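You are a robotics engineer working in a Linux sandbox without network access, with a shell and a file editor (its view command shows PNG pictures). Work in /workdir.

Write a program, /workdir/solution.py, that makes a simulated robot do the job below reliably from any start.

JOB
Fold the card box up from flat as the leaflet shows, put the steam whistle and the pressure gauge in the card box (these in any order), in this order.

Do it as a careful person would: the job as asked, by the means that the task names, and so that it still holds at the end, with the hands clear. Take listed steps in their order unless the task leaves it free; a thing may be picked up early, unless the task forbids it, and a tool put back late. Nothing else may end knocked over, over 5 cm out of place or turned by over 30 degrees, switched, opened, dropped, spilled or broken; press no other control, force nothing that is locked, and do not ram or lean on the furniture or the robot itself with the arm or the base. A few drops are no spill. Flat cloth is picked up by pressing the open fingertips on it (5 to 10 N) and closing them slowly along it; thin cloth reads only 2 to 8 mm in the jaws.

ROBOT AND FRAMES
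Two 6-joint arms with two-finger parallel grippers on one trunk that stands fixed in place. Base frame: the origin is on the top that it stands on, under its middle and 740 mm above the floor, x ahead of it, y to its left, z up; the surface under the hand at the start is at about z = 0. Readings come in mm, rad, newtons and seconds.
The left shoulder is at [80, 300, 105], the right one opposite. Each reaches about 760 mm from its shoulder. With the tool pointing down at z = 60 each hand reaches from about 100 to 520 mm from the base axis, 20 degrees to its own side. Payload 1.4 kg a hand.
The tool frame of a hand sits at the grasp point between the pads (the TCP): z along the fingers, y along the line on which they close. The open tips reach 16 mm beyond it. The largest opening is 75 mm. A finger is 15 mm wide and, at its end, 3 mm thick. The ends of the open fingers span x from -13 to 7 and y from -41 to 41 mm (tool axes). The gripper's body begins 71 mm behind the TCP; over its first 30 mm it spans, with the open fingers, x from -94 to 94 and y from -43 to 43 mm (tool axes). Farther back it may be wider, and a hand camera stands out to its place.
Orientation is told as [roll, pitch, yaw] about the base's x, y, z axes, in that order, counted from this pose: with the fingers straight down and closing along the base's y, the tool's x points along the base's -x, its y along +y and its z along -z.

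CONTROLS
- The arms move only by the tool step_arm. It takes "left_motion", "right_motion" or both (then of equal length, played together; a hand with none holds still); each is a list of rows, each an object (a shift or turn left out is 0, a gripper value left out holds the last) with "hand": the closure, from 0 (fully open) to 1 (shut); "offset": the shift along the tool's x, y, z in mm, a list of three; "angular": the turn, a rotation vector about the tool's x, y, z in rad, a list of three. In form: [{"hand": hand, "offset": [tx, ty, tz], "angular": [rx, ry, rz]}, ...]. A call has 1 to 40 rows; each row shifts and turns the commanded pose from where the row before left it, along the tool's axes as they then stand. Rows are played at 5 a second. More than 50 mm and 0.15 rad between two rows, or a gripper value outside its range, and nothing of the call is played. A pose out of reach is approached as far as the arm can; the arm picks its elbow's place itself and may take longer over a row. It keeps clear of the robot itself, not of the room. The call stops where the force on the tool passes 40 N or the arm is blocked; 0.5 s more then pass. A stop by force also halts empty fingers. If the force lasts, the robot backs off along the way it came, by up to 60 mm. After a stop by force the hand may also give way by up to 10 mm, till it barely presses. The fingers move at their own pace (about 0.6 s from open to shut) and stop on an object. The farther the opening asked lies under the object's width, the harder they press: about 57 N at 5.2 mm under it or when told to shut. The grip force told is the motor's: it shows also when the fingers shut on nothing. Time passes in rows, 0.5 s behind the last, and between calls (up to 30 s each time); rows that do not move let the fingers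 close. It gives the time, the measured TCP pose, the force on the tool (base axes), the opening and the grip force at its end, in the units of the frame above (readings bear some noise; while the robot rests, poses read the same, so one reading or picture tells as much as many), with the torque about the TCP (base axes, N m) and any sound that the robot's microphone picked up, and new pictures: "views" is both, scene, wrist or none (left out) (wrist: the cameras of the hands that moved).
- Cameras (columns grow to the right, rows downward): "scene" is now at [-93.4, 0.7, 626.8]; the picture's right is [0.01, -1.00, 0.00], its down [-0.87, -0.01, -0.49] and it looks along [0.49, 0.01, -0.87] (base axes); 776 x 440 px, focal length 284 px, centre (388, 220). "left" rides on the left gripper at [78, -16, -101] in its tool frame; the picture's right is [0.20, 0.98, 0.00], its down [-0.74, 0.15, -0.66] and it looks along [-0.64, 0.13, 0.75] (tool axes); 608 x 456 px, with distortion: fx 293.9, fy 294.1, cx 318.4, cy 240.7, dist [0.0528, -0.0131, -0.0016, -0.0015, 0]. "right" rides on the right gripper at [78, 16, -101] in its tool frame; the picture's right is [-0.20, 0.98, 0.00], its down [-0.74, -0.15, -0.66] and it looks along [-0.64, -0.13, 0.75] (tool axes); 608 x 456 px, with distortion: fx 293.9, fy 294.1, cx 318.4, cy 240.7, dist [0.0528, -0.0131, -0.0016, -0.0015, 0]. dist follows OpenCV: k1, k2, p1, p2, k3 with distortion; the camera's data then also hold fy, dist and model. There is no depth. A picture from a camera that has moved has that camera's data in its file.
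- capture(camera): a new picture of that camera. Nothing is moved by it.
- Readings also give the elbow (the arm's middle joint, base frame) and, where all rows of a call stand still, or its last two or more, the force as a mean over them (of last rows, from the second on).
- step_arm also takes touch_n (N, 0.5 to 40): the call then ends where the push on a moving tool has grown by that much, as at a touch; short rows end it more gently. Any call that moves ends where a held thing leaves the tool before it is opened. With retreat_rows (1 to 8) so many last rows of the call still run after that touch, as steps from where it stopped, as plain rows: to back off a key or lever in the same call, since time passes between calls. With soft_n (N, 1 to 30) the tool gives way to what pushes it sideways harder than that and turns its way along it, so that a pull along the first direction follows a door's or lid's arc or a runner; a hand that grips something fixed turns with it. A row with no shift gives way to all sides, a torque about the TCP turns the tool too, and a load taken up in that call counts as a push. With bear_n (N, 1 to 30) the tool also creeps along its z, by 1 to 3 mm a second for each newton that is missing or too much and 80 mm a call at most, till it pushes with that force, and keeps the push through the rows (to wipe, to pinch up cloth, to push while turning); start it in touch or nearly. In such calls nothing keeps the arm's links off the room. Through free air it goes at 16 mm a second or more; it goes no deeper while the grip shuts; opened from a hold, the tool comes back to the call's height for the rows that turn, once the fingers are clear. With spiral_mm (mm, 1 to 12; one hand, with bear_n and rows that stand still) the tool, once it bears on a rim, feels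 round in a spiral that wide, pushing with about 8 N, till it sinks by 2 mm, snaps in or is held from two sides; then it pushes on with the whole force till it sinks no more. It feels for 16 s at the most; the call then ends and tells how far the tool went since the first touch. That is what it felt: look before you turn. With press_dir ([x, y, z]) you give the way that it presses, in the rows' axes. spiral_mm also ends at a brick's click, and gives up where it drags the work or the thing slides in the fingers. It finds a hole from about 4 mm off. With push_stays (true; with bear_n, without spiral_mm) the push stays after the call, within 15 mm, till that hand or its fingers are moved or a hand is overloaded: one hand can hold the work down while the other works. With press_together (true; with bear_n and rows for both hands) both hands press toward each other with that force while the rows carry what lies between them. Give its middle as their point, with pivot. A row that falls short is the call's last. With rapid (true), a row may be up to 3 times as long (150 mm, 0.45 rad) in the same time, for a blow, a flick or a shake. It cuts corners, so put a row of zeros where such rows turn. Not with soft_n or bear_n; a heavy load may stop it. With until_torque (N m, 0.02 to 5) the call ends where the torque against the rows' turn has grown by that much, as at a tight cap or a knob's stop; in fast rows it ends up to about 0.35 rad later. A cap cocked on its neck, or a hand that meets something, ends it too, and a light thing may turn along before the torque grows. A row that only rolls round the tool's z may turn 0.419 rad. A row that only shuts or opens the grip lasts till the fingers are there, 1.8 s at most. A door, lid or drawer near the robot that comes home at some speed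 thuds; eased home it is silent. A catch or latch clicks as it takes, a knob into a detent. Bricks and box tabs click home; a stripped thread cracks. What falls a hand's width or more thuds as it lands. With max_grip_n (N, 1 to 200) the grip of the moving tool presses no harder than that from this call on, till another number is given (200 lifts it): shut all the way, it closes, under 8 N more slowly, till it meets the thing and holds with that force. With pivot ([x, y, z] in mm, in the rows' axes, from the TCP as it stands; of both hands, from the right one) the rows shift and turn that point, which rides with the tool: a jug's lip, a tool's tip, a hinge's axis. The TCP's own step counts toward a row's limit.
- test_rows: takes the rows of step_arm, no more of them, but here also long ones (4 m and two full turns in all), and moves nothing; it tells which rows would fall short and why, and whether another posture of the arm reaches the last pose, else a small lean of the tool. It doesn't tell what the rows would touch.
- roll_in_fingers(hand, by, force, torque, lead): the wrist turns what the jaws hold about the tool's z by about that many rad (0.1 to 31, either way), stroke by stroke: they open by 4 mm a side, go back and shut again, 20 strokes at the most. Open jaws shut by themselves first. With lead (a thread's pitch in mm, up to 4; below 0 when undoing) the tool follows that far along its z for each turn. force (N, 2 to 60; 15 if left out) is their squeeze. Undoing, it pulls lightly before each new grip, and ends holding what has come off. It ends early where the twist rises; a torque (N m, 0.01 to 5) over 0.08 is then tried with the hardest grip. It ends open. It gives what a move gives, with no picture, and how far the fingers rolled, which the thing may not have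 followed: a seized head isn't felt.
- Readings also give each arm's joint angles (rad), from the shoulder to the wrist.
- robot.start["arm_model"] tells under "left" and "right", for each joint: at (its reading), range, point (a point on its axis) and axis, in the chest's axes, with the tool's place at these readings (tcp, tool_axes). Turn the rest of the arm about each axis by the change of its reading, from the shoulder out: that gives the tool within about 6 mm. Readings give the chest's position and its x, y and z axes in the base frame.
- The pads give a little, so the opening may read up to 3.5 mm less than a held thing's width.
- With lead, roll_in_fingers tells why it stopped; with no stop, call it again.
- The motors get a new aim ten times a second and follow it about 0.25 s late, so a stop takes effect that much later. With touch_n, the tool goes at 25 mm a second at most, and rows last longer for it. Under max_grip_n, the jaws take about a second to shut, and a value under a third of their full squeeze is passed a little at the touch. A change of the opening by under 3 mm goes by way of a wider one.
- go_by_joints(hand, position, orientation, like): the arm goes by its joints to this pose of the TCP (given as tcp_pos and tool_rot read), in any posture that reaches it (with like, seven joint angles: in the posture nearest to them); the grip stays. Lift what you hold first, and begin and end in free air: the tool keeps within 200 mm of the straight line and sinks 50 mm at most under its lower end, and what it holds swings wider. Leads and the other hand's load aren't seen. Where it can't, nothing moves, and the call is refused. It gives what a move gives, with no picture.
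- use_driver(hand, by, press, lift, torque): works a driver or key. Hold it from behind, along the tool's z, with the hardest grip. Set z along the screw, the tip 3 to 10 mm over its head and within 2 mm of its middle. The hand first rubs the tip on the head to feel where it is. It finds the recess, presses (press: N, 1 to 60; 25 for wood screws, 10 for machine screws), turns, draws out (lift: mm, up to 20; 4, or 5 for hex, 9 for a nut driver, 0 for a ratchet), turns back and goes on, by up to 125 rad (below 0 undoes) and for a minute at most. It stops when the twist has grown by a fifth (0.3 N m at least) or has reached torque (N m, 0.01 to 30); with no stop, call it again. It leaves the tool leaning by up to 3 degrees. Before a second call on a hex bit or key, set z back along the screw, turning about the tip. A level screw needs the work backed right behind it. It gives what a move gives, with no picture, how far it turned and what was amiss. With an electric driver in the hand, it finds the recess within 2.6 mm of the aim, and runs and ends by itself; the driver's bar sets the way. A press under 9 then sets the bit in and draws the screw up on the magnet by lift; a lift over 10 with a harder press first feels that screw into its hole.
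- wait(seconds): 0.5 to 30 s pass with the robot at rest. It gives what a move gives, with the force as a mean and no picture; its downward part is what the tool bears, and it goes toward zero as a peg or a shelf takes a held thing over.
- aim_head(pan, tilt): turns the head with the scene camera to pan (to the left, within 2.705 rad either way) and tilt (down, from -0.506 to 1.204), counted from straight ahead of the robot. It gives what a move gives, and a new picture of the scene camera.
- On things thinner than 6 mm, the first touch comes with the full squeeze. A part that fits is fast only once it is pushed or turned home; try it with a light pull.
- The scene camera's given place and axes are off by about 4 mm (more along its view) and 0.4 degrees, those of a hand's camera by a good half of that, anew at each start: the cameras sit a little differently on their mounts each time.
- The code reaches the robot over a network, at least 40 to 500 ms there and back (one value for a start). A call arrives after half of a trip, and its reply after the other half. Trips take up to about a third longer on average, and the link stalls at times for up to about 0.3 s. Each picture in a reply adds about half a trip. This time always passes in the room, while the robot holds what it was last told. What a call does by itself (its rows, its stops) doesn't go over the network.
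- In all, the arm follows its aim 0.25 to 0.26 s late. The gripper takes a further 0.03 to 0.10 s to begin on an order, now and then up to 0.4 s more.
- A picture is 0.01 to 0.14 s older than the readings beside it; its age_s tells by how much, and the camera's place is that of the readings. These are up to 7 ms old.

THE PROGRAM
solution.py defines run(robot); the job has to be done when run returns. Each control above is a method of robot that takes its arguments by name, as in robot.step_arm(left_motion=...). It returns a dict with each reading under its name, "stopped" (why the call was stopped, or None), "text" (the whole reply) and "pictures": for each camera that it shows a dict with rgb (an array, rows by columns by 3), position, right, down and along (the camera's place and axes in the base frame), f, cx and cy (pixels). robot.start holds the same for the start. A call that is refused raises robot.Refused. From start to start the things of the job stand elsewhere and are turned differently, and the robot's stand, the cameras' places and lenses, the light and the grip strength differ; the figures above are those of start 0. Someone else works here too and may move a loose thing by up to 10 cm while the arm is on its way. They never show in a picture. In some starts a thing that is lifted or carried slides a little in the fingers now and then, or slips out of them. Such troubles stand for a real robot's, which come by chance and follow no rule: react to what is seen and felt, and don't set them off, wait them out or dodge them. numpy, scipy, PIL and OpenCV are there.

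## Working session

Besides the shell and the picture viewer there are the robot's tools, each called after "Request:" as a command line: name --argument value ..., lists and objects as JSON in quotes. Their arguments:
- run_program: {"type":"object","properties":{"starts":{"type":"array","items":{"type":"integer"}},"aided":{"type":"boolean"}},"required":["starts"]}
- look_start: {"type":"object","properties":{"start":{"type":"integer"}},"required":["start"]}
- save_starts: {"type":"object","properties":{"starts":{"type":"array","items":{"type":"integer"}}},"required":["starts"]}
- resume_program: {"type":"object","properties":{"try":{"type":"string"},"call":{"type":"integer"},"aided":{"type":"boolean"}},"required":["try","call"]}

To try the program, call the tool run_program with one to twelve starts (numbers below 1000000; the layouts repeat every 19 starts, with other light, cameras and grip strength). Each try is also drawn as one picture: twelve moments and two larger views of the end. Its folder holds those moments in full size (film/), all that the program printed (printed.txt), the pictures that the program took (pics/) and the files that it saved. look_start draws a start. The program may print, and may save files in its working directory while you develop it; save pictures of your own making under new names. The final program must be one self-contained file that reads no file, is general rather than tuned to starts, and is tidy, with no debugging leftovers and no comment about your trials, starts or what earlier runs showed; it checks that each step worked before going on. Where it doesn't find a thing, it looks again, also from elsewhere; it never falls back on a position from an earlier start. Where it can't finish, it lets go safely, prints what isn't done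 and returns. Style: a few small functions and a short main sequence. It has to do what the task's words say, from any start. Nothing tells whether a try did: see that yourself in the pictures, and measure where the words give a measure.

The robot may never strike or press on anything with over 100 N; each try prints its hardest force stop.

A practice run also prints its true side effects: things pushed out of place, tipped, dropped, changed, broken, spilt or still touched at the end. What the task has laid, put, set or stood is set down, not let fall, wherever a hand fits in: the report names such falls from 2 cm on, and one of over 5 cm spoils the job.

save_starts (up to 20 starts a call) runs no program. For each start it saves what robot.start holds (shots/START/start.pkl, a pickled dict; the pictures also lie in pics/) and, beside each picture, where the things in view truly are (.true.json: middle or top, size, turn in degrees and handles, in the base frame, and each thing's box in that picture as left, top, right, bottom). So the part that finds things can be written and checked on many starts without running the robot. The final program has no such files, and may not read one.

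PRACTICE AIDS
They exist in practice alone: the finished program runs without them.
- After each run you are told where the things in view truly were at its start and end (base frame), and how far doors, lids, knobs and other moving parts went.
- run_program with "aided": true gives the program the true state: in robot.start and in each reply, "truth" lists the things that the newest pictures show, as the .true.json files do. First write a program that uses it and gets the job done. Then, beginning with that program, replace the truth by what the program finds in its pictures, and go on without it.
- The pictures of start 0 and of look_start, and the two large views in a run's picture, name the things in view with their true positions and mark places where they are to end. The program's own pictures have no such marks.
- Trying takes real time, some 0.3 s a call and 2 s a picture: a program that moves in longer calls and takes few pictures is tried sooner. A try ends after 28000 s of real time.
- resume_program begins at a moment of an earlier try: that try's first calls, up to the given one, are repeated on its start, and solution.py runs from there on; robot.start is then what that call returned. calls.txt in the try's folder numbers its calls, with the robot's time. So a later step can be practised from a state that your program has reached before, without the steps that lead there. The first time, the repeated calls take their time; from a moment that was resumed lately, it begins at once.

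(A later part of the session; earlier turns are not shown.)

Request:
run_program --starts '[200,201,202,203,204,205,206,207,208]'

```text
start 200: the program ran to its end; ended at 1090 s after 556 calls; force stops 0; side effects: none; picture: runs/061_start200/film.png
truly, at the start (base frame, mm): card box middle [266.0, -48.0, 2.0], turned 77.0 degrees; steam whistle middle [401.0, 269.0, 14.0], turned 136.0 degrees; card box inside top [262.0, -47.0, 3.0], turned 77.0 degrees; pressure gauge middle [406.0, -393.0, 12.0], turned 114.0 degrees; card box left front ear middle [322.0, -181.0, 2.0], turned to 0.0 degrees (shut 90.0, open 0.0); card box left inner wall middle [227.0, -216.0, 2.0], turned to 0.0 degrees (shut 90.0, open 0.0); card box right inner wall middle [305.0, 119.0, 2.0], turned to 0.0 degrees (shut 90.0, open 0.0); card box left wall top middle [234.0, -189.0, 2.0], turned to 0.0 degrees (shut 90.0, open 0.0); card box left outer wall middle [240.0, -163.0, 2.0], turned to 0.0 degrees (shut 90.0, open 0.0); card box right wall top middle [299.0, 93.0, 2.0], turned to 0.0 degrees (shut 90.0, open 0.0); card box front wall middle [350.0, -68.0, 2.0], turned to 0.0 degrees (shut 90.0, open 0.0); card box right front ear middle [375.0, 47.0, 2.0], turned to 0.0 degrees (shut 90.0, open 0.0); card box right outer wall middle [293.0, 66.0, 2.0], turned to 0.0 degrees (shut 90.0, open 0.0); card box right back ear middle [210.0, 84.0, 2.0], turned to 0.0 degrees (shut 90.0, open 0.0); card box left back ear middle [158.0, -143.0, 2.0], turned to 0.0 degrees (shut 90.0, open 0.0); box leaflet middle [588.0, 1.0, 133.0], turned -91.0 degrees
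truly, at the end (base frame, mm): card box middle [272.0, 3.0, 1.0], turned 90.0 degrees; steam whistle middle [299.0, 11.0, 17.0], turned 0.0 degrees; card box inside top [268.0, 3.0, 3.0], turned 90.0 degrees; pressure gauge middle [252.0, 11.0, 14.0], turned 156.0 degrees; card box left wall top middle [273.0, -87.0, 49.0], turned to 93.8 degrees (shut 90.0, open 0.0); card box left front ear middle [309.0, -87.0, 26.0], turned to 89.5 degrees (shut 90.0, open 0.0); card box left outer wall middle [273.0, -91.0, 26.0], turned to 89.4 degrees (shut 90.0, open 0.0); card box right wall top middle [272.0, 93.0, 49.0], turned to 93.3 degrees (shut 90.0, open 0.0); card box left inner wall middle [273.0, -83.0, 25.0], turned to 85.3 degrees (shut 90.0, open 0.0); card box right front ear middle [308.0, 93.0, 26.0], turned to 89.5 degrees (shut 90.0, open 0.0); card box right outer wall middle [272.0, 97.0, 26.0], turned to 89.4 degrees (shut 90.0, open 0.0); card box left back ear middle [237.0, -87.0, 25.0], turned to 89.5 degrees (shut 90.0, open 0.0); card box right inner wall middle [272.0, 89.0, 25.0], turned to 85.9 degrees (shut 90.0, open 0.0); card box front wall middle [335.0, 3.0, 26.0], turned to 86.9 degrees (shut 90.0, open 0.0); card box back wall middle [210.0, 3.0, 26.0], turned to 87.5 degrees (shut 90.0, open 0.0); box leaflet middle [588.0, 1.0, 133.0], turned -91.0 degrees
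truly, parts that move: card box left front ear turns from 90 (shut) to 0 (open) degrees: 0 at the start, -77.4 to 163.1 on the way, 89.5 at the end; card box left inner wall turns from 90 (shut) to 0 (open) degrees: 0 at the start, -0.3 to 101.2 on the way, 85.3 at the end; card box right inner wall turns from 90 (shut) to 0 (open) degrees: 0 at the start, -0.1 to 108.5 on the way, 85.9 at the end; card box left wall top turns from 90 (shut) to 0 (open) degrees: 0 at the start, -1.4 to 99.1 on the way, 93.8 at the end; card box left outer wall turns from 90 (shut) to 0 (open) degrees: 0 at the start, -0.2 to 90.6 on the way, 89.4 at the end; card box right wall top turns from 90 (shut) to 0 (open) degrees: 0 at the start, -0.2 to 98.7 on the way, 93.3 at the end; card box front wall turns from 90 (shut) to 0 (open) degrees: 0 at the start, 0 to 160.8 on the way, 86.9 at the end; card box right front ear turns from 90 (shut) to 0 (open) degrees: 0 at the start, -77.4 to 165.6 on the way, 89.5 at the end

start 201: the program ran to its end; ended at 765 s after 456 calls; force stops 1, the hardest at 40 N; side effects: none; picture: runs/061_start201/film.png
truly, at the start (base frame, mm): card box middle [155.0, -22.0, 2.0], turned 88.0 degrees; steam whistle middle [284.0, -208.0, 14.0], turned 123.0 degrees; card box inside top [151.0, -22.0, 3.0], turned 88.0 degrees; pressure gauge middle [293.0, 293.0, 12.0], turned 81.0 degrees; card box left front ear middle [234.0, -143.0, 2.0], turned to 0.0 degrees (shut 90.0, open 0.0); card box right front ear middle [244.0, 91.0, 2.0], turned to 0.0 degrees (shut 90.0, open 0.0); card box left inner wall middle [148.0, -194.0, 2.0], turned to 0.0 degrees (shut 90.0, open 0.0); card box right inner wall middle [162.0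, 149.0, 2.0], turned to 0.0 degrees (shut 90.0, open 0.0); card box left wall top middle [149.0, -167.0, 2.0], turned to 0.0 degrees (shut 90.0, open 0.0); card box right wall top middle [161.0, 122.0, 2.0], turned to 0.0 degrees (shut 90.0, open 0.0); card box left outer wall middle [150.0, -140.0, 2.0], turned to 0.0 degrees (shut 90.0, open 0.0); card box right outer wall middle [160.0, 95.0, 2.0], turned to 0.0 degrees (shut 90.0, open 0.0); card box front wall middle [241.0, -26.0, 2.0], turned to 0.0 degrees (shut 90.0, open 0.0); card box left back ear middle [66.0, -136.0, 2.0], turned to 0.0 degrees (shut 90.0, open 0.0); card box right back ear middle [76.0, 98.0, 2.0], turned to 0.0 degrees (shut 90.0, open 0.0); card box back wall middle [69.0, -19.0, 2.0], turned to 0.0 degrees (shut 90.0, open 0.0)
truly, at the end (base frame, mm): card box middle [249.0, 1.0, 1.0], turned 89.0 degrees; steam whistle middle [277.0, -3.0, 17.0], turned 179.0 degrees; card box inside top [245.0, 1.0, 3.0], turned 89.0 degrees; pressure gauge middle [228.0, -7.0, 14.0], turned 21.0 degrees; card box right wall top middle [251.0, 91.0, 49.0], turned to 93.3 degrees (shut 90.0, open 0.0); card box right outer wall middle [251.0, 94.0, 26.0], turned to 89.4 degrees (shut 90.0, open 0.0); card box right inner wall middle [251.0, 87.0, 25.0], turned to 85.9 degrees (shut 90.0, open 0.0); card box left wall top middle [247.0, -89.0, 49.0], turned to 93.5 degrees (shut 90.0, open 0.0); card box right back ear middle [215.0, 92.0, 26.0], turned to 89.5 degrees (shut 90.0, open 0.0); card box left outer wall middle [247.0, -93.0, 26.0], turned to 89.4 degrees (shut 90.0, open 0.0); card box left inner wall middle [247.0, -85.0, 25.0], turned to 85.6 degrees (shut 90.0, open 0.0); card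 box left back ear middle [211.0, -88.0, 26.0], turned to 89.5 degrees (shut 90.0, open 0.0); card box front wall middle [312.0, 0.0, 26.0], turned to 86.6 degrees (shut 90.0, open 0.0); card box back wall middle [186.0, 2.0, 26.0], turned to 86.8 degrees (shut 90.0, open 0.0)
truly, parts that move: card box left front ear turns from 90 (shut) to 0 (open) degrees: 0 at the start, -78 to 157.7 on the way, 89.5 at the end; card box right front ear turns from 90 (shut) to 0 (open) degrees: 0 at the start, -78 to 161.5 on the way, 89.5 at the end; card box left inner wall turns from 90 (shut) to 0 (open) degrees: 0 at the start, 0 to 109.6 on the way, 85.6 at the end; card box right inner wall turns from 90 (shut) to 0 (open) degrees: 0 at the start, -0.4 to 111.1 on the way, 85.9 at the end; card box left wall top turns from 90 (shut) to 0 (open) degrees: 0 at the start, -0.6 to 98.4 on the way, 93.5 at the end; card box right wall top turns from 90 (shut) to 0 (open) degrees: 0 at the start, -0.1 to 98.2 on the way, 93.3 at the end; card box left outer wall turns from 90 (shut) to 0 (open) degrees: 0 at the start, -0.2 to 90.6 on the way, 89.4 at the end; card box right outer wall turns from 90 (shut) to 0 (open) degrees: 0 at the start, -0.2 to 92.1 on the way, 89.4 at the end

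start 202: the program ran to its end; ended at 847 s after 491 calls; force stops 1, the hardest at 40 N; side effects: none; picture: runs/061_start202/film.png
truly, at the start (base frame, mm): card box middle [315.0, -48.0, 2.0], turned -81.0 degrees; steam whistle middle [347.0, 215.0, 14.0], turned -134.0 degrees; card box inside top [319.0, -48.0, 3.0], turned -81.0 degrees; pressure gauge middle [471.0, -187.0, 12.0], turned -78.0 degrees; card box right inner wall middle [342.0, -218.0, 2.0], turned to 0.0 degrees (shut 90.0, open 0.0); card box right wall top middle [338.0, -191.0, 2.0], turned to 0.0 degrees (shut 90.0, open 0.0); card box right outer wall middle [333.0, -164.0, 2.0], turned to 0.0 degrees (shut 90.0, open 0.0); card box right back ear middle [416.0, -150.0, 2.0], turned to 0.0 degrees (shut 90.0, open 0.0); card box right front ear middle [250.0, -177.0, 2.0], turned to 0.0 degrees (shut 90.0, open 0.0); card box left inner wall middle [288.0, 121.0, 2.0], turned to 0.0 degrees (shut 90.0, open 0.0); card box left back ear middle [380.0, 80.0, 2.0], turned to 0.0 degrees (shut 90.0, open 0.0); box leaflet middle [554.0, 96.0, 133.0], turned -97.0 degrees; card box left wall top middle [292.0, 95.0, 2.0], turned to 0.0 degrees (shut 90.0, open 0.0); card box left outer wall middle [296.0, 68.0, 2.0], turned to 0.0 degrees (shut 90.0, open 0.0); card box back wall middle [399.0, -35.0, 2.0], turned to 0.0 degrees (shut 90.0, open 0.0); card box front wall middle [230.0, -62.0, 2.0], turned to 0.0 degrees (shut 90.0, open 0.0)
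truly, at the end (base frame, mm): card box middle [246.0, 13.0, 1.0], turned -89.0 degrees; steam whistle middle [222.0, 21.0, 17.0], turned 180.0 degrees; card box inside top [250.0, 13.0, 3.0], turned -89.0 degrees; pressure gauge middle [264.0, 22.0, 14.0], turned -160.0 degrees; card box left wall top middle [244.0, 103.0, 49.0], turned to 93.2 degrees (shut 90.0, open 0.0); card box left outer wall middle [244.0, 107.0, 26.0], turned to 89.4 degrees (shut 90.0, open 0.0); card box left inner wall middle [245.0, 99.0, 26.0], turned to 85.9 degrees (shut 90.0, open 0.0); card box right wall top middle [247.0, -77.0, 49.0], turned to 92.6 degrees (shut 90.0, open 0.0); card box right outer wall middle [248.0, -80.0, 26.0], turned to 89.4 degrees (shut 90.0, open 0.0); card box right inner wall middle [247.0, -73.0, 26.0], turned to 86.5 degrees (shut 90.0, open 0.0); card box right front ear middle [212.0, -78.0, 25.0], turned to 89.5 degrees (shut 90.0, open 0.0); card box back wall middle [309.0, 14.0, 26.0], turned to 87.4 degrees (shut 90.0, open 0.0); card box front wall middle [184.0, 12.0, 26.0], turned to 88.0 degrees (shut 90.0, open 0.0); box leaflet middle [554.0, 96.0, 133.0], turned -97.0 degrees
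truly, parts that move: card box right inner wall turns from 90 (shut) to 0 (open) degrees: 0 at the start, 0 to 110.1 on the way, 86.5 at the end; card box right wall top turns from 90 (shut) to 0 (open) degrees: 0 at the start, -0.2 to 98.7 on the way, 92.6 at the end; card box right outer wall turns from 90 (shut) to 0 (open) degrees: 0 at the start, -0.2 to 90.6 on the way, 89.4 at the end; card box right back ear turns from 90 (shut) to 0 (open) degrees: 0 at the start, -75.3 to 160.3 on the way, 89.5 at the end; card box right front ear turns from 90 (shut) to 0 (open) degrees: 0 at the start, -78.9 to 161.9 on the way, 89.5 at the end; card box left inner wall turns from 90 (shut) to 0 (open) degrees: 0 at the start, -0.3 to 110.9 on the way, 85.9 at the end; card box left back ear turns from 90 (shut) to 0 (open) degrees: 0 at the start, -75.3 to 164.1 on the way, 89.5 at the end; card box left wall top turns from 90 (shut) to 0 (open) degrees: 0 at the start, -0.4 to 98.5 on the way, 93.2 at the end

start 203: the program ran to its end; ended at 846 s after 502 calls; force stops 0; side effects: none; picture: runs/061_start203/film.png
truly, at the start (base frame, mm): card box middle [237.0, 11.0, 2.0], turned 97.0 degrees; steam whistle middle [372.0, 417.0, 14.0], turned 135.0 degrees; card box inside top [234.0, 11.0, 3.0], turned 97.0 degrees; pressure gauge middle [183.0, -227.0, 12.0], turned -135.0 degrees; card box right front ear middle [306.0, 138.0, 2.0], turned to 0.0 degrees (shut 90.0, open 0.0); card box left inner wall middle [260.0, -159.0, 2.0], turned to 0.0 degrees (shut 90.0, open 0.0); box leaflet middle [587.0, 146.0, 133.0], turned -80.0 degrees; card box left front ear middle [336.0, -94.0, 2.0], turned to 0.0 degrees (shut 90.0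, open 0.0); card box right inner wall middle [215.0, 181.0, 2.0], turned to 0.0 degrees (shut 90.0, open 0.0); card box left wall top middle [256.0, -133.0, 2.0], turned to 0.0 degrees (shut 90.0, open 0.0); card box right wall top middle [219.0, 155.0, 2.0], turned to 0.0 degrees (shut 90.0, open 0.0); card box left outer wall middle [253.0, -105.0, 2.0], turned to 0.0 degrees (shut 90.0, open 0.0); card box right outer wall middle [222.0, 128.0, 2.0], turned to 0.0 degrees (shut 90.0, open 0.0); card box front wall middle [322.0, 22.0, 2.0], turned to 0.0 degrees (shut 90.0, open 0.0); card box left back ear middle [169.0, -116.0, 2.0], turned to 0.0 degrees (shut 90.0, open 0.0); card box right back ear middle [139.0, 116.0, 2.0], turned to 0.0 degrees (shut 90.0, open 0.0)
truly, at the end (base frame, mm): card box middle [248.0, -2.0, 1.0], turned 90.0 degrees; steam whistle middle [275.0, 6.0, 17.0], turned 1.0 degrees; card box inside top [244.0, -2.0, 3.0], turned 90.0 degrees; pressure gauge middle [228.0, -21.0, 14.0], turned 156.0 degrees; card box left wall top middle [249.0, -92.0, 49.0], turned to 93.3 degrees (shut 90.0, open 0.0); card box right wall top middle [247.0, 89.0, 49.0], turned to 93.2 degrees (shut 90.0, open 0.0); card box left front ear middle [284.0, -92.0, 26.0], turned to 89.5 degrees (shut 90.0, open 0.0); card box left outer wall middle [249.0, -95.0, 26.0], turned to 89.4 degrees (shut 90.0, open 0.0); card box right outer wall middle [247.0, 92.0, 26.0], turned to 89.4 degrees (shut 90.0, open 0.0); card box left inner wall middle [249.0, -88.0, 25.0], turned to 85.9 degrees (shut 90.0, open 0.0); card box right inner wall middle [247.0, 85.0, 26.0], turned to 86.0 degrees (shut 90.0, open 0.0); card box left back ear middle [213.0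, -92.0, 25.0], turned to 89.5 degrees (shut 90.0, open 0.0); card box front wall middle [311.0, -1.0, 26.0], turned to 87.1 degrees (shut 90.0, open 0.0); card box back wall middle [186.0, -2.0, 26.0], turned to 88.2 degrees (shut 90.0, open 0.0); box leaflet middle [587.0, 146.0, 133.0], turned -80.0 degrees
truly, parts that move: card box right front ear turns from 90 (shut) to 0 (open) degrees: 0 at the start, -73.9 to 167.1 on the way, 89.5 at the end; card box left inner wall turns from 90 (shut) to 0 (open) degrees: 0 at the start, 0 to 110.9 on the way, 85.9 at the end; card box left front ear turns from 90 (shut) to 0 (open) degrees: 0 at the start, -73.9 to 156.1 on the way, 89.5 at the end; card box right inner wall turns from 90 (shut) to 0 (open) degrees: 0 at the start, 0 to 110.8 on the way, 86 at the end; card box left wall top turns from 90 (shut) to 0 (open) degrees: 0 at the start, -0.7 to 98.2 on the way, 93.3 at the end; card box right wall top turns from 90 (shut) to 0 (open) degrees: 0 at the start, -1.2 to 98.5 on the way, 93.2 at the end; card box left outer wall turns from 90 (shut) to 0 (open) degrees: 0 at the start, -0.2 to 90.6 on the way, 89.4 at the end; card box right outer wall turns from 90 (shut) to 0 (open) degrees: 0 at the start, -0.1 to 91.6 on the way, 89.4 at the end

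start 204: the program ran to its end; ended at 866 s after 447 calls; force stops 0; side effects: none; picture: runs/061_start204/film.png
truly, at the start (base frame, mm): card box middle [260.0, 81.0, 2.0], turned 125.0 degrees; steam whistle middle [446.0, 265.0, 14.0], turned 82.0 degrees; card box inside top [256.0, 78.0, 3.0], turned 125.0 degrees; pressure gauge middle [199.0, -224.0, 12.0], turned -82.0 degrees; card box right front ear middle [261.0, 225.0, 2.0], turned to 0.0 degrees (shut 90.0, open 0.0); card box front wall middle [330.0, 130.0, 2.0], turned to 0.0 degrees (shut 90.0, open 0.0); card box right outer wall middle [192.0, 176.0, 2.0], turned to 0.0 degrees (shut 90.0, open 0.0); card box left inner wall middle [359.0, -60.0, 2.0], turned to 0.0 degrees (shut 90.0, open 0.0); card box right wall top middle [176.0, 199.0, 2.0], turned to 0.0 degrees (shut 90.0, open 0.0); card box right inner wall middle [161.0, 221.0, 2.0], turned to 0.0 degrees (shut 90.0, open 0.0); card box left front ear middle [396.0, 34.0, 2.0], turned to 0.0 degrees (shut 90.0, open 0.0); card box left wall top middle [343.0, -38.0, 2.0], turned to 0.0 degrees (shut 90.0, open 0.0); card box left back ear middle [258.0, -64.0, 2.0], turned to 0.0 degrees (shut 90.0, open 0.0); box leaflet middle [570.0, -34.0, 133.0], turned -71.0 degrees; card box left outer wall middle [328.0, -15.0, 2.0], turned to 0.0 degrees (shut 90.0, open 0.0); card box right back ear middle [123.0, 127.0, 2.0], turned to 0.0 degrees (shut 90.0, open 0.0)
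truly, at the end (base frame, mm): card box middle [243.0, 7.0, 1.0], turned 91.0 degrees; steam whistle middle [220.0, 6.0, 17.0], turned 1.0 degrees; card box inside top [239.0, 7.0, 3.0], turned 91.0 degrees; pressure gauge middle [267.0, -27.0, 14.0], turned -16.0 degrees; card box right wall top middle [241.0, 97.0, 49.0], turned to 93.1 degrees (shut 90.0, open 0.0); card box right outer wall middle [241.0, 101.0, 26.0], turned to 89.4 degrees (shut 90.0, open 0.0); card box left wall top middle [246.0, -83.0, 49.0], turned to 92.4 degrees (shut 90.0, open 0.0); card box right inner wall middle [241.0, 93.0, 26.0], turned to 86.0 degrees (shut 90.0, open 0.0); card box left outer wall middle [246.0, -86.0, 26.0], turned to 89.4 degrees (shut 90.0, open 0.0); card box left front ear middle [281.0, -82.0, 25.0], turned to 89.5 degrees (shut 90.0, open 0.0); card box left inner wall middle [246.0, -79.0, 26.0], turned to 86.7 degrees (shut 90.0, open 0.0); card box left back ear middle [210.0, -84.0, 26.0], turned to 89.5 degrees (shut 90.0, open 0.0); card box front wall middle [305.0, 9.0, 26.0], turned to 88.8 degrees (shut 90.0, open 0.0); card box back wall middle [181.0, 6.0, 26.0], turned to 87.1 degrees (shut 90.0, open 0.0); box leaflet middle [570.0, -34.0, 133.0], turned -71.0 degrees
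truly, parts that move: card box right front ear turns from 90 (shut) to 0 (open) degrees: 0 at the start, -78.9 to 163.1 on the way, 89.5 at the end; card box front wall turns from 90 (shut) to 0 (open) degrees: 0 at the start, 0 to 161.3 on the way, 88.8 at the end; card box right outer wall turns from 90 (shut) to 0 (open) degrees: 0 at the start, -0.2 to 91 on the way, 89.4 at the end; card box left inner wall turns from 90 (shut) to 0 (open) degrees: 0 at the start, 0 to 110.5 on the way, 86.7 at the end; card box right wall top turns from 90 (shut) to 0 (open) degrees: 0 at the start, -0.3 to 98.9 on the way, 93.1 at the end; card box right inner wall turns from 90 (shut) to 0 (open) degrees: 0 at the start, 0 to 109.2 on the way, 86 at the end; card box left front ear turns from 90 (shut) to 0 (open) degrees: 0 at the start, -78.9 to 159.4 on the way, 89.5 at the end; card box left wall top turns from 90 (shut) to 0 (open) degrees: 0 at the start, -0.7 to 98.8 on the way, 92.4 at the end

start 205: the program ran to its end; ended at 854 s after 451 calls; force stops 0; side effects: none; picture: runs/061_start205/film.png
truly, at the start (base frame, mm): card box middle [233.0, 8.0, 2.0], turned 107.0 degrees; steam whistle middle [365.0, 311.0, 14.0], turned -45.0 degrees; card box inside top [229.0, 7.0, 3.0], turned 107.0 degrees; pressure gauge middle [310.0, -278.0, 12.0], turned -6.0 degrees; card box left inner wall middle [283.0, -156.0, 2.0], turned to 0.0 degrees (shut 90.0, open 0.0); box leaflet middle [488.0, -70.0, 133.0], turned -92.0 degrees; card box left wall top middle [275.0, -130.0, 2.0], turned to 0.0 degrees (shut 90.0, open 0.0); card box left front ear middle [347.0, -79.0, 2.0], turned to 0.0 degrees (shut 90.0, open 0.0); card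 box left outer wall middle [267.0, -104.0, 2.0], turned to 0.0 degrees (shut 90.0, open 0.0); card box right front ear middle [280.0, 145.0, 2.0], turned to 0.0 degrees (shut 90.0, open 0.0); card box left back ear middle [186.0, -128.0, 2.0], turned to 0.0 degrees (shut 90.0, open 0.0); card box right inner wall middle [183.0, 173.0, 2.0], turned to 0.0 degrees (shut 90.0, open 0.0); card box right wall top middle [191.0, 147.0, 2.0], turned to 0.0 degrees (shut 90.0, open 0.0); card box right outer wall middle [199.0, 121.0, 2.0], turned to 0.0 degrees (shut 90.0, open 0.0); card box front wall middle [315.0, 33.0, 2.0], turned to 0.0 degrees (shut 90.0, open 0.0); card box back wall middle [151.0, -17.0, 2.0], turned to 0.0 degrees (shut 90.0, open 0.0)
truly, at the end (base frame, mm): card box middle [250.0, 6.0, 1.0], turned 89.0 degrees; steam whistle middle [225.0, 3.0, 17.0], turned 179.0 degrees; card box inside top [246.0, 6.0, 3.0], turned 89.0 degrees; pressure gauge middle [270.0, -2.0, 14.0], turned -20.0 degrees; card box right wall top middle [252.0, 97.0, 49.0], turned to 93.3 degrees (shut 90.0, open 0.0); card box right outer wall middle [252.0, 100.0, 26.0], turned to 89.4 degrees (shut 90.0, open 0.0); card box left wall top middle [248.0, -84.0, 49.0], turned to 90.7 degrees (shut 90.0, open 0.0); card box right inner wall middle [252.0, 93.0, 25.0], turned to 85.9 degrees (shut 90.0, open 0.0); card box left outer wall middle [248.0, -87.0, 26.0], turned to 89.4 degrees (shut 90.0, open 0.0); card box left inner wall middle [248.0, -80.0, 26.0], turned to 88.4 degrees (shut 90.0, open 0.0); card box left back ear middle [212.0, -83.0, 26.0], turned to 89.5 degrees (shut 90.0, open 0.0); box leaflet middle [488.0, -70.0, 133.0], turned -92.0 degrees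; card box front wall middle [312.0, 5.0, 26.0], turned to 88.7 degrees (shut 90.0, open 0.0); card box back wall middle [187.0, 8.0, 26.0], turned to 86.6 degrees (shut 90.0, open 0.0)
truly, parts that move: card box left inner wall turns from 90 (shut) to 0 (open) degrees: 0 at the start, -0.3 to 110.8 on the way, 88.4 at the end; card box left wall top turns from 90 (shut) to 0 (open) degrees: 0 at the start, 0 to 97.9 on the way, 90.7 at the end; card box left front ear turns from 90 (shut) to 0 (open) degrees: 0 at the start, -77.4 to 160.5 on the way, 89.5 at the end; card box left outer wall turns from 90 (shut) to 0 (open) degrees: 0 at the start, -0.2 to 90.6 on the way, 89.4 at the end; card box right front ear turns from 90 (shut) to 0 (open) degrees: 0 at the start, -77.4 to 165.2 on the way, 89.5 at the end; card box left back ear turns from 90 (shut) to 0 (open) degrees: 0 at the start, -63.7 to 162.8 on the way, 89.5 at the end; card box right inner wall turns from 90 (shut) to 0 (open) degrees: 0 at the start, -0.2 to 110.7 on the way, 85.9 at the end; card box right wall top turns from 90 (shut) to 0 (open) degrees: 0 at the start, 0 to 98.7 on the way, 93.3 at the end

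start 206: the program ran to its end; ended at 833 s after 499 calls; force stops 0; side effects: none; picture: runs/061_start206/film.png
truly, at the start (base frame, mm): card box middle [217.0, 136.0, 2.0], turned 79.0 degrees; steam whistle middle [312.0, 404.0, 14.0], turned 113.0 degrees; card box inside top [213.0, 137.0, 3.0], turned 79.0 degrees; pressure gauge middle [332.0, -162.0, 12.0], turned -3.0 degrees; card box right front ear middle [323.0, 234.0, 2.0], turned to 0.0 degrees (shut 90.0, open 0.0); box leaflet middle [497.0, 149.0, 133.0], turned -90.0 degrees; card box right inner wall middle [251.0, 305.0, 2.0], turned to 0.0 degrees (shut 90.0, open 0.0); card box right wall top middle [246.0, 278.0, 2.0], turned to 0.0 degrees (shut 90.0, open 0.0); card box right outer wall middle [240.0, 251.0, 2.0], turned to 0.0 degrees (shut 90.0, open 0.0); card box front wall middle [301.0, 120.0, 2.0], turned to 0.0 degrees (shut 90.0, open 0.0); card box right back ear middle [157.0, 267.0, 2.0], turned to 0.0 degrees (shut 90.0, open 0.0); card box back wall middle [133.0, 153.0, 2.0], turned to 0.0 degrees (shut 90.0, open 0.0); card box left front ear middle [277.0, 5.0, 2.0], turned to 0.0 degrees (shut 90.0, open 0.0); card box left inner wall middle [184.0, -32.0, 2.0], turned to 0.0 degrees (shut 90.0, open 0.0); card box left outer wall middle [195.0, 21.0, 2.0], turned to 0.0 degrees (shut 90.0, open 0.0); card box left wall top middle [189.0, -6.0, 2.0], turned to 0.0 degrees (shut 90.0, open 0.0)
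truly, at the end (base frame, mm): card box middle [266.0, -2.0, 1.0], turned 88.0 degrees; steam whistle middle [295.0, 1.0, 17.0], turned -1.0 degrees; card box inside top [262.0, -2.0, 3.0], turned 88.0 degrees; pressure gauge middle [237.0, -11.0, 14.0], turned -26.0 degrees; card box left wall top middle [264.0, -92.0, 49.0], turned to 93.0 degrees (shut 90.0, open 0.0); card box left front ear middle [300.0, -93.0, 25.0], turned to 89.5 degrees (shut 90.0, open 0.0); card box left outer wall middle [264.0, -95.0, 26.0], turned to 89.4 degrees (shut 90.0, open 0.0); card box right wall top middle [269.0, 88.0, 49.0], turned to 92.9 degrees (shut 90.0, open 0.0); card box left inner wall middle [264.0, -88.0, 26.0], turned to 86.1 degrees (shut 90.0, open 0.0); card box right outer wall middle [269.0, 92.0, 26.0], turned to 89.4 degrees (shut 90.0, open 0.0); card box right front ear middle [304.0, 87.0, 25.0], turned to 89.5 degrees (shut 90.0, open 0.0); card box left back ear middle [229.0, -91.0, 25.0], turned to 89.5 degrees (shut 90.0, open 0.0); card box right inner wall middle [269.0, 84.0, 26.0], turned to 86.2 degrees (shut 90.0, open 0.0); box leaflet middle [497.0, 149.0, 133.0], turned -90.0 degrees; card box front wall middle [329.0, -4.0, 26.0], turned to 87.3 degrees (shut 90.0, open 0.0); card box back wall middle [204.0, 0.0, 26.0], turned to 87.8 degrees (shut 90.0, open 0.0)
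truly, parts that move: card box right front ear turns from 90 (shut) to 0 (open) degrees: 0 at the start, -77.2 to 170 on the way, 89.5 at the end; card box right inner wall turns from 90 (shut) to 0 (open) degrees: 0 at the start, 0 to 101.1 on the way, 86.2 at the end; card box right wall top turns from 90 (shut) to 0 (open) degrees: 0 at the start, -0.2 to 99.1 on the way, 92.9 at the end; card box right outer wall turns from 90 (shut) to 0 (open) degrees: 0 at the start, -0.2 to 92.1 on the way, 89.4 at the end; card box front wall turns from 90 (shut) to 0 (open) degrees: 0 at the start, 0 to 160.8 on the way, 87.3 at the end; card box right back ear turns from 90 (shut) to 0 (open) degrees: 0 at the start, -78.6 to 163.7 on the way, 89.5 at the end; card box back wall turns from 90 (shut) to 0 (open) degrees: 0 at the start, 0 to 161 on the way, 87.8 at the end; card box left front ear turns from 90 (shut) to 0 (open) degrees: 0 at the start, -77.2 to 164.8 on the way, 89.5 at the end

start 207: the program ran to its end; ended at 883 s after 501 calls; force stops 0; side effects: none; picture: runs/061_start207/film.png
truly, at the start (base frame, mm): card box middle [398.0, -71.0, 2.0], turned -108.0 degrees; steam whistle middle [253.0, 229.0, 14.0], turned -43.0 degrees; card box inside top [401.0, -72.0, 3.0], turned -108.0 degrees; pressure gauge middle [186.0, -236.0, 12.0], turned -96.0 degrees; card box right inner wall middle [344.0, -234.0, 2.0], turned to 0.0 degrees (shut 90.0, open 0.0); card box right back ear middle [441.0, -209.0, 2.0], turned to 0.0 degrees (shut 90.0, open 0.0); card box right wall top middle [352.0, -209.0, 2.0], turned to 0.0 degrees (shut 90.0, open 0.0); card box right outer wall middle [361.0, -183.0, 2.0], turned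 to 0.0 degrees (shut 90.0, open 0.0); card box right front ear middle [281.0, -156.0, 2.0], turned to 0.0 degrees (shut 90.0, open 0.0); card box left inner wall middle [452.0, 92.0, 2.0], turned to 0.0 degrees (shut 90.0, open 0.0); card box back wall middle [479.0, -98.0, 2.0], turned to 0.0 degrees (shut 90.0, open 0.0); card box left front ear middle [354.0, 66.0, 2.0], turned to 0.0 degrees (shut 90.0, open 0.0); card box left wall top middle [443.0, 66.0, 2.0], turned to 0.0 degrees (shut 90.0, open 0.0); card box left outer wall middle [435.0, 40.0, 2.0], turned to 0.0 degrees (shut 90.0, open 0.0); card box front wall middle [316.0, -44.0, 2.0], turned to 0.0 degrees (shut 90.0, open 0.0); box leaflet middle [637.0, -69.0, 133.0], turned -91.0 degrees
truly, at the end (base frame, mm): card box middle [263.0, 11.0, 1.0], turned -90.0 degrees; steam whistle middle [290.0, 14.0, 17.0], turned -180.0 degrees; card box inside top [267.0, 11.0, 3.0], turned -90.0 degrees; pressure gauge middle [235.0, 2.0, 14.0], turned -20.0 degrees; card box left wall top middle [263.0, 101.0, 49.0], turned to 93.3 degrees (shut 90.0, open 0.0); card box left outer wall middle [263.0, 105.0, 26.0], turned to 89.4 degrees (shut 90.0, open 0.0); card box left inner wall middle [263.0, 98.0, 25.0], turned to 85.9 degrees (shut 90.0, open 0.0); card box right wall top middle [263.0, -79.0, 49.0], turned to 93.5 degrees (shut 90.0, open 0.0); card box right outer wall middle [263.0, -82.0, 26.0], turned to 89.4 degrees (shut 90.0, open 0.0); card box right back ear middle [298.0, -79.0, 25.0], turned to 89.5 degrees (shut 90.0, open 0.0); card box right inner wall middle [263.0, -75.0, 25.0], turned to 85.6 degrees (shut 90.0, open 0.0); card box back wall middle [325.0, 11.0, 26.0], turned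 to 88.8 degrees (shut 90.0, open 0.0); card box front wall middle [201.0, 11.0, 26.0], turned to 88.0 degrees (shut 90.0, open 0.0); box leaflet middle [637.0, -69.0, 133.0], turned -91.0 degrees
truly, parts that move: card box right inner wall turns from 90 (shut) to 0 (open) degrees: 0 at the start, -0.2 to 109.1 on the way, 85.6 at the end; card box right back ear turns from 90 (shut) to 0 (open) degrees: 0 at the start, -78.5 to 157.8 on the way, 89.5 at the end; card box right wall top turns from 90 (shut) to 0 (open) degrees: 0 at the start, -0.2 to 99.4 on the way, 93.5 at the end; card box right outer wall turns from 90 (shut) to 0 (open) degrees: 0 at the start, -0.2 to 90.6 on the way, 89.4 at the end; card box right front ear turns from 90 (shut) to 0 (open) degrees: 0 at the start, -61.3 to 159.9 on the way, 89.5 at the end; card box left inner wall turns from 90 (shut) to 0 (open) degrees: 0 at the start, -0.4 to 111.4 on the way, 85.9 at the end; card box back wall turns from 90 (shut) to 0 (open) degrees: 0 at the start, 0 to 161 on the way, 88.8 at the end; card box left front ear turns from 90 (shut) to 0 (open) degrees: 0 at the start, -61.3 to 167.9 on the way, 89.5 at the end

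start 208: the program ran to its end; ended at 939 s after 548 calls; force stops 0; side effects: none; picture: runs/061_start208/film.png
truly, at the start (base frame, mm): card box middle [234.0, 42.0, 2.0], turned -59.0 degrees; steam whistle middle [361.0, 258.0, 14.0], turned 136.0 degrees; card box inside top [238.0, 45.0, 3.0], turned -59.0 degrees; pressure gauge middle [193.0, -176.0, 12.0], turned 24.0 degrees; card box left back ear middle [245.0, 186.0, 2.0], turned to 0.0 degrees (shut 90.0, open 0.0); card box right inner wall middle [323.0, -104.0, 2.0], turned to 0.0 degrees (shut 90.0, open 0.0); card box back wall middle [307.0, 87.0, 2.0], turned to 0.0 degrees (shut 90.0, open 0.0); card box right wall top middle [309.0, -81.0, 2.0], turned to 0.0 degrees (shut 90.0, open 0.0); card box right outer wall middle [295.0, -58.0, 2.0], turned to 0.0 degrees (shut 90.0, open 0.0); card box right front ear middle [223.0, -101.0, 2.0], turned to 0.0 degrees (shut 90.0, open 0.0); card box left wall top middle [159.0, 166.0, 2.0], turned to 0.0 degrees (shut 90.0, open 0.0); card box left outer wall middle [173.0, 143.0, 2.0], turned to 0.0 degrees (shut 90.0, open 0.0); card box left inner wall middle [145.0, 189.0, 2.0], turned to 0.0 degrees (shut 90.0, open 0.0); card box right back ear middle [367.0, -14.0, 2.0], turned to 0.0 degrees (shut 90.0, open 0.0); box leaflet middle [575.0, -37.0, 133.0], turned -102.0 degrees; card box left front ear middle [101.0, 98.0, 2.0], turned to 0.0 degrees (shut 90.0, open 0.0)
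truly, at the end (base frame, mm): card box middle [266.0, 7.0, 1.0], turned -89.0 degrees; steam whistle middle [241.0, 7.0, 17.0], turned 1.0 degrees; card box inside top [270.0, 7.0, 3.0], turned -89.0 degrees; pressure gauge middle [287.0, -12.0, 14.0], turned -157.0 degrees; card box left wall top middle [265.0, 97.0, 49.0], turned to 93.3 degrees (shut 90.0, open 0.0); card box right wall top middle [267.0, -84.0, 49.0], turned to 93.5 degrees (shut 90.0, open 0.0); card box left outer wall middle [265.0, 100.0, 26.0], turned to 89.4 degrees (shut 90.0, open 0.0); card box right outer wall middle [267.0, -87.0, 26.0], turned to 89.4 degrees (shut 90.0, open 0.0); card box left inner wall middle [265.0, 93.0, 25.0], turned to 85.9 degrees (shut 90.0, open 0.0); card box right inner wall middle [267.0, -80.0, 25.0], turned to 85.6 degrees (shut 90.0, open 0.0); card box right front ear middle [232.0, -84.0, 25.0], turned to 89.5 degrees (shut 90.0, open 0.0); card box back wall middle [328.0, 7.0, 26.0], turned to 88.6 degrees (shut 90.0, open 0.0); card box front wall middle [204.0, 6.0, 26.0], turned to 87.5 degrees (shut 90.0, open 0.0); box leaflet middle [575.0, -37.0, 133.0], turned -102.0 degrees
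truly, parts that move: card box left back ear turns from 90 (shut) to 0 (open) degrees: 0 at the start, -77.4 to 166.9 on the way, 89.5 at the end; card box right inner wall turns from 90 (shut) to 0 (open) degrees: 0 at the start, 0 to 109.6 on the way, 85.6 at the end; card box back wall turns from 90 (shut) to 0 (open) degrees: 0 at the start, 0 to 160.7 on the way, 88.6 at the end; card box right wall top turns from 90 (shut) to 0 (open) degrees: 0 at the start, -0.5 to 98.4 on the way, 93.5 at the end; card box right outer wall turns from 90 (shut) to 0 (open) degrees: 0 at the start, -0.2 to 90.6 on the way, 89.4 at the end; card box right front ear turns from 90 (shut) to 0 (open) degrees: 0 at the start, -78.9 to 158.5 on the way, 89.5 at the end; card box left wall top turns from 90 (shut) to 0 (open) degrees: 0 at the start, -0.2 to 98.4 on the way, 93.3 at the end; card box left outer wall turns from 90 (shut) to 0 (open) degrees: 0 at the start, -0.2 to 92.2 on the way, 89.4 at the end
```

View /workdir/runs/061_start200/film.png

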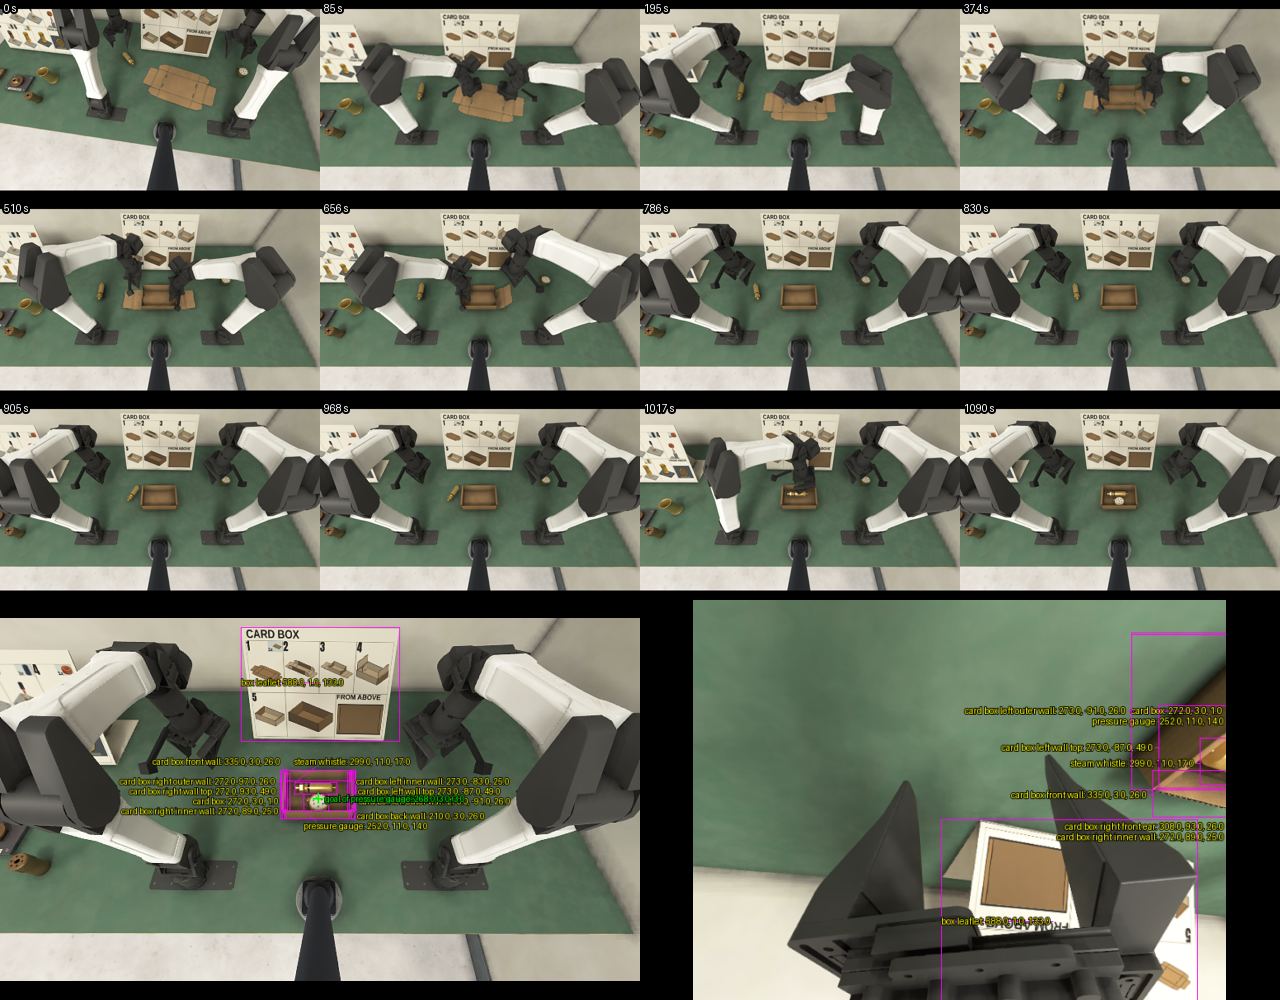

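```bash
cd /workdir && ls runs/061_start200/film | head -20; ls runs/061_start200/pics | wc -l; ls runs/061_start200/pics | tail -20; for d in runs/061_*; do echo "$d printed=$(wc -c < $d/printed.txt)"; done; grep -n "^def \|^class \|^    def " solution.py | sed -n 45,200p
```

```text
00_0s.png
01_85s.png
02_195s.png
03_374s.png
04_510s.png
05_656s.png
06_786s.png
07_830s.png
08_905s.png
09_968s.png
10_1017s.png
11_1090s.png
324
539_scene.json
539_scene.png
540_scene.json
540_scene.png
564_right.json
564_right.png
566_right.json
566_right.png
576_right.json
576_right.png
577_scene.json
577_scene.png
588_right.json
588_right.png
589_scene.json
589_scene.png
590_right.json
590_right.png
591_scene.json
591_scene.png
runs/061_start200 printed=0
runs/061_start201 printed=0
runs/061_start202 printed=0
runs/061_start203 printed=0
runs/061_start204 printed=0
runs/061_start205 printed=0
runs/061_start206 printed=0
runs/061_start207 printed=0
runs/061_start208 printed=0
403:    def assume(self, part, value, spread):
408:    def expect(self, folds):
412:    def touch(self, arm, height):
422:    def frame(self, state=None):
426:    def panels(self, state=None):
430:    def true_joints(self, arm, state=None):
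433:    def camera(self, picture, arm, state=None):
441:    def robot_hulls(self, viewer):
450:    def edges_in_view(self, camera, arm, state):
486:    def fit(self, views):
510:    def misfit(self, view, state):
517:    def update(self, views, outcomes=({},)):
533:class View:
536:    def __init__(self, world, picture, arm):
545:    def clear(self, pixels):
550:def finger_apex(camera, guess):
567:def correct_mount(arm, picture):
589:def rod(y0, y1, r0, r1, height=14, sides=12):
594:def drum(radius, z0, z1):
598:class Thing:
601:    def __init__(self, name, pieces, headings=(), width=0.0, period=2 * np.pi):
606:    def hulls(self, place=None):
610:    def distance(self, points):
615:def whistle():
620:def gauge():
625:def sort_colours(view, card=(), others=(), yellower=25.0):
638:def lay_out(camera, layers, spots):
642:class Table:
647:    def __init__(self, views=(), card=()):
659:    def room(self, points):
667:def stencil(thing, place, eye, pitch):
683:def match(thing, camera, layers, table, middle, reach, yaws, pitch):
698:def locate(thing, camera, layers, table, middle, reach, yaws):
706:def fit_height(thing, camera, layers, table):
718:class Pose:
721:    def __init__(self, tip, tool, gap=0.0, force=(0, 0, 0), torque=(0, 0, 0)):
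724:    def moved(self, shift=(0, 0, 0), **changes):
727:    def within(self, rotation, origin):
731:    def toward(self, other, share):
739:class Cell:
742:    def __init__(self, robot):
751:    def take(self, reply):
760:    def slack(self, side):
763:    def meant(self, side):
767:    def actual(self, side):
771:    def at_box(self, pose):
774:    def to_box(self, pose):
778:    def reach(self, side, poses, joints=None):
789:    def move(self, paths, step=25.0, rest=1, loosely=False, **options):
808:    def go(self, side, poses, **options):
812:    def play(self, aims, loosely, restarts=8, **options):
840:    def meets_body(self, side, poses):
849:    def anchor(self, side):
860:    def withdraw(self, side, height=80.0, opening=OPENING):
873:    def route(self, side, goal, height, early_height=None, start=None):
891:    def travel(self, goals, height=90.0, early_height=None, step=40.0, loosely=False):
894:    def settle(self, side, tolerance=0.8, tries=3):
907:    def view(self, side=None):
915:    def find_box(self, views, outcomes=({},)):
925:    def look(self, *sides, outcomes=({},)):
936:    def find(self, thing, views, reach=None, least=0.5):
963:def set_after(bend):
968:def end_folds(side, angles):
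972:def park(cell, *sides):
978:def holding(side, along):
983:def lead_both(cell, stages, **options):
987:def drag(cell, hands, here, there):
992:    def dragging(place):
1011:def slide(cell):
1017:    def hands(place, height=0.0, press=0.0):
1035:def misplaced(cell, tolerance):
1039:def put_in_place(cell):
1050:def hold_down(cell, side):
1059:def recover(cell, side):
1072:def work(cell, side, aim, done, stroke, shapes, tries=5, held=True):
1097:class Crease:
1100:    def __init__(self, side, point, out, heading, flap, clear):
1104:    def pose(self, inset, lean, span, pitch, press=0.0, gap=None):
1113:def take_edge(cell, crease, angle, pitch, inset, span):
1125:def fork(cell, crease, angle, lean, pitch, inset):
1135:    def pose(lean, span, press=0.0, gap=None, inset=inset):
1165:def come_over(cell, side, pose):
1172:def raise_wall(cell, wall):
1180:def lift_end(cell, side):
1189:def against(frame, panel, point, tool, way):
1201:def behind_wall(wall, side, angle, back=0.0, push=0.0):
1212:def lay_down(cell, wall, side):
1232:def straighten(cell, wall, side):
1248:def fold_ear(cell, hinge):
1253:    def behind(angle, back=0.0):
1273:def at_end(side, out, height, lean, span, press=0.0, push=0.0, gap=None, finger=OUTER):
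1280:def raise_end(cell, side):
1282:    def pose(out, height, lean=50, press=0.0):
1295:def roll_over(cell, side):
1309:def tuck(cell, side):
1313:    def pinch(height, press=0.0):
1316:    def inner(out, height, press=0.0, push=0.0):
1336:def press_home(cell, side):
1355:def close_end(cell, side):
1370:def stand_walls(cell):
1384:def ready_end(cell, side):
1395:def finish_end(cell, side):
1410:def fold_box(cell):
1427:def clearance(cell, side, goal, start=None):
1433:def look_about(cell, lookout):
1443:def search(cell, thing):
1452:def survey(cell):
1471:def room(cell, points, thing):
1481:def at_place(grip, place, height):
1485:def drawn_back(pose, height):
1490:def awkwardness(cell, side, pose, thing, start=None):
1505:def plan(cell, thing, places, tried):
1522:def come_above(cell, side, thing, grip):
1542:def feel_down(cell, side, pose):
1554:def pick_up(cell, side, thing, grip):
1569:def set_down(cell, side, thing, grip, place, floor):
1583:def let_go(cell, side):
1598:def carry(cell, thing, places, into_box, tried):
1622:def relocate(cell, thing, done, places, into_box):
1647:def from_box(cell, place):
1652:def extent(thing, box_place, place=None):
1657:def lies_inside(cell, thing):
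1661:def out_of_the_way(cell, thing, place=None, margin=0.0):
1668:def free_places(cell, thing):
1677:def box_places(cell, thing):
1688:def clear_table(cell):
1693:def pack(cell):
1701:def run(robot):
```

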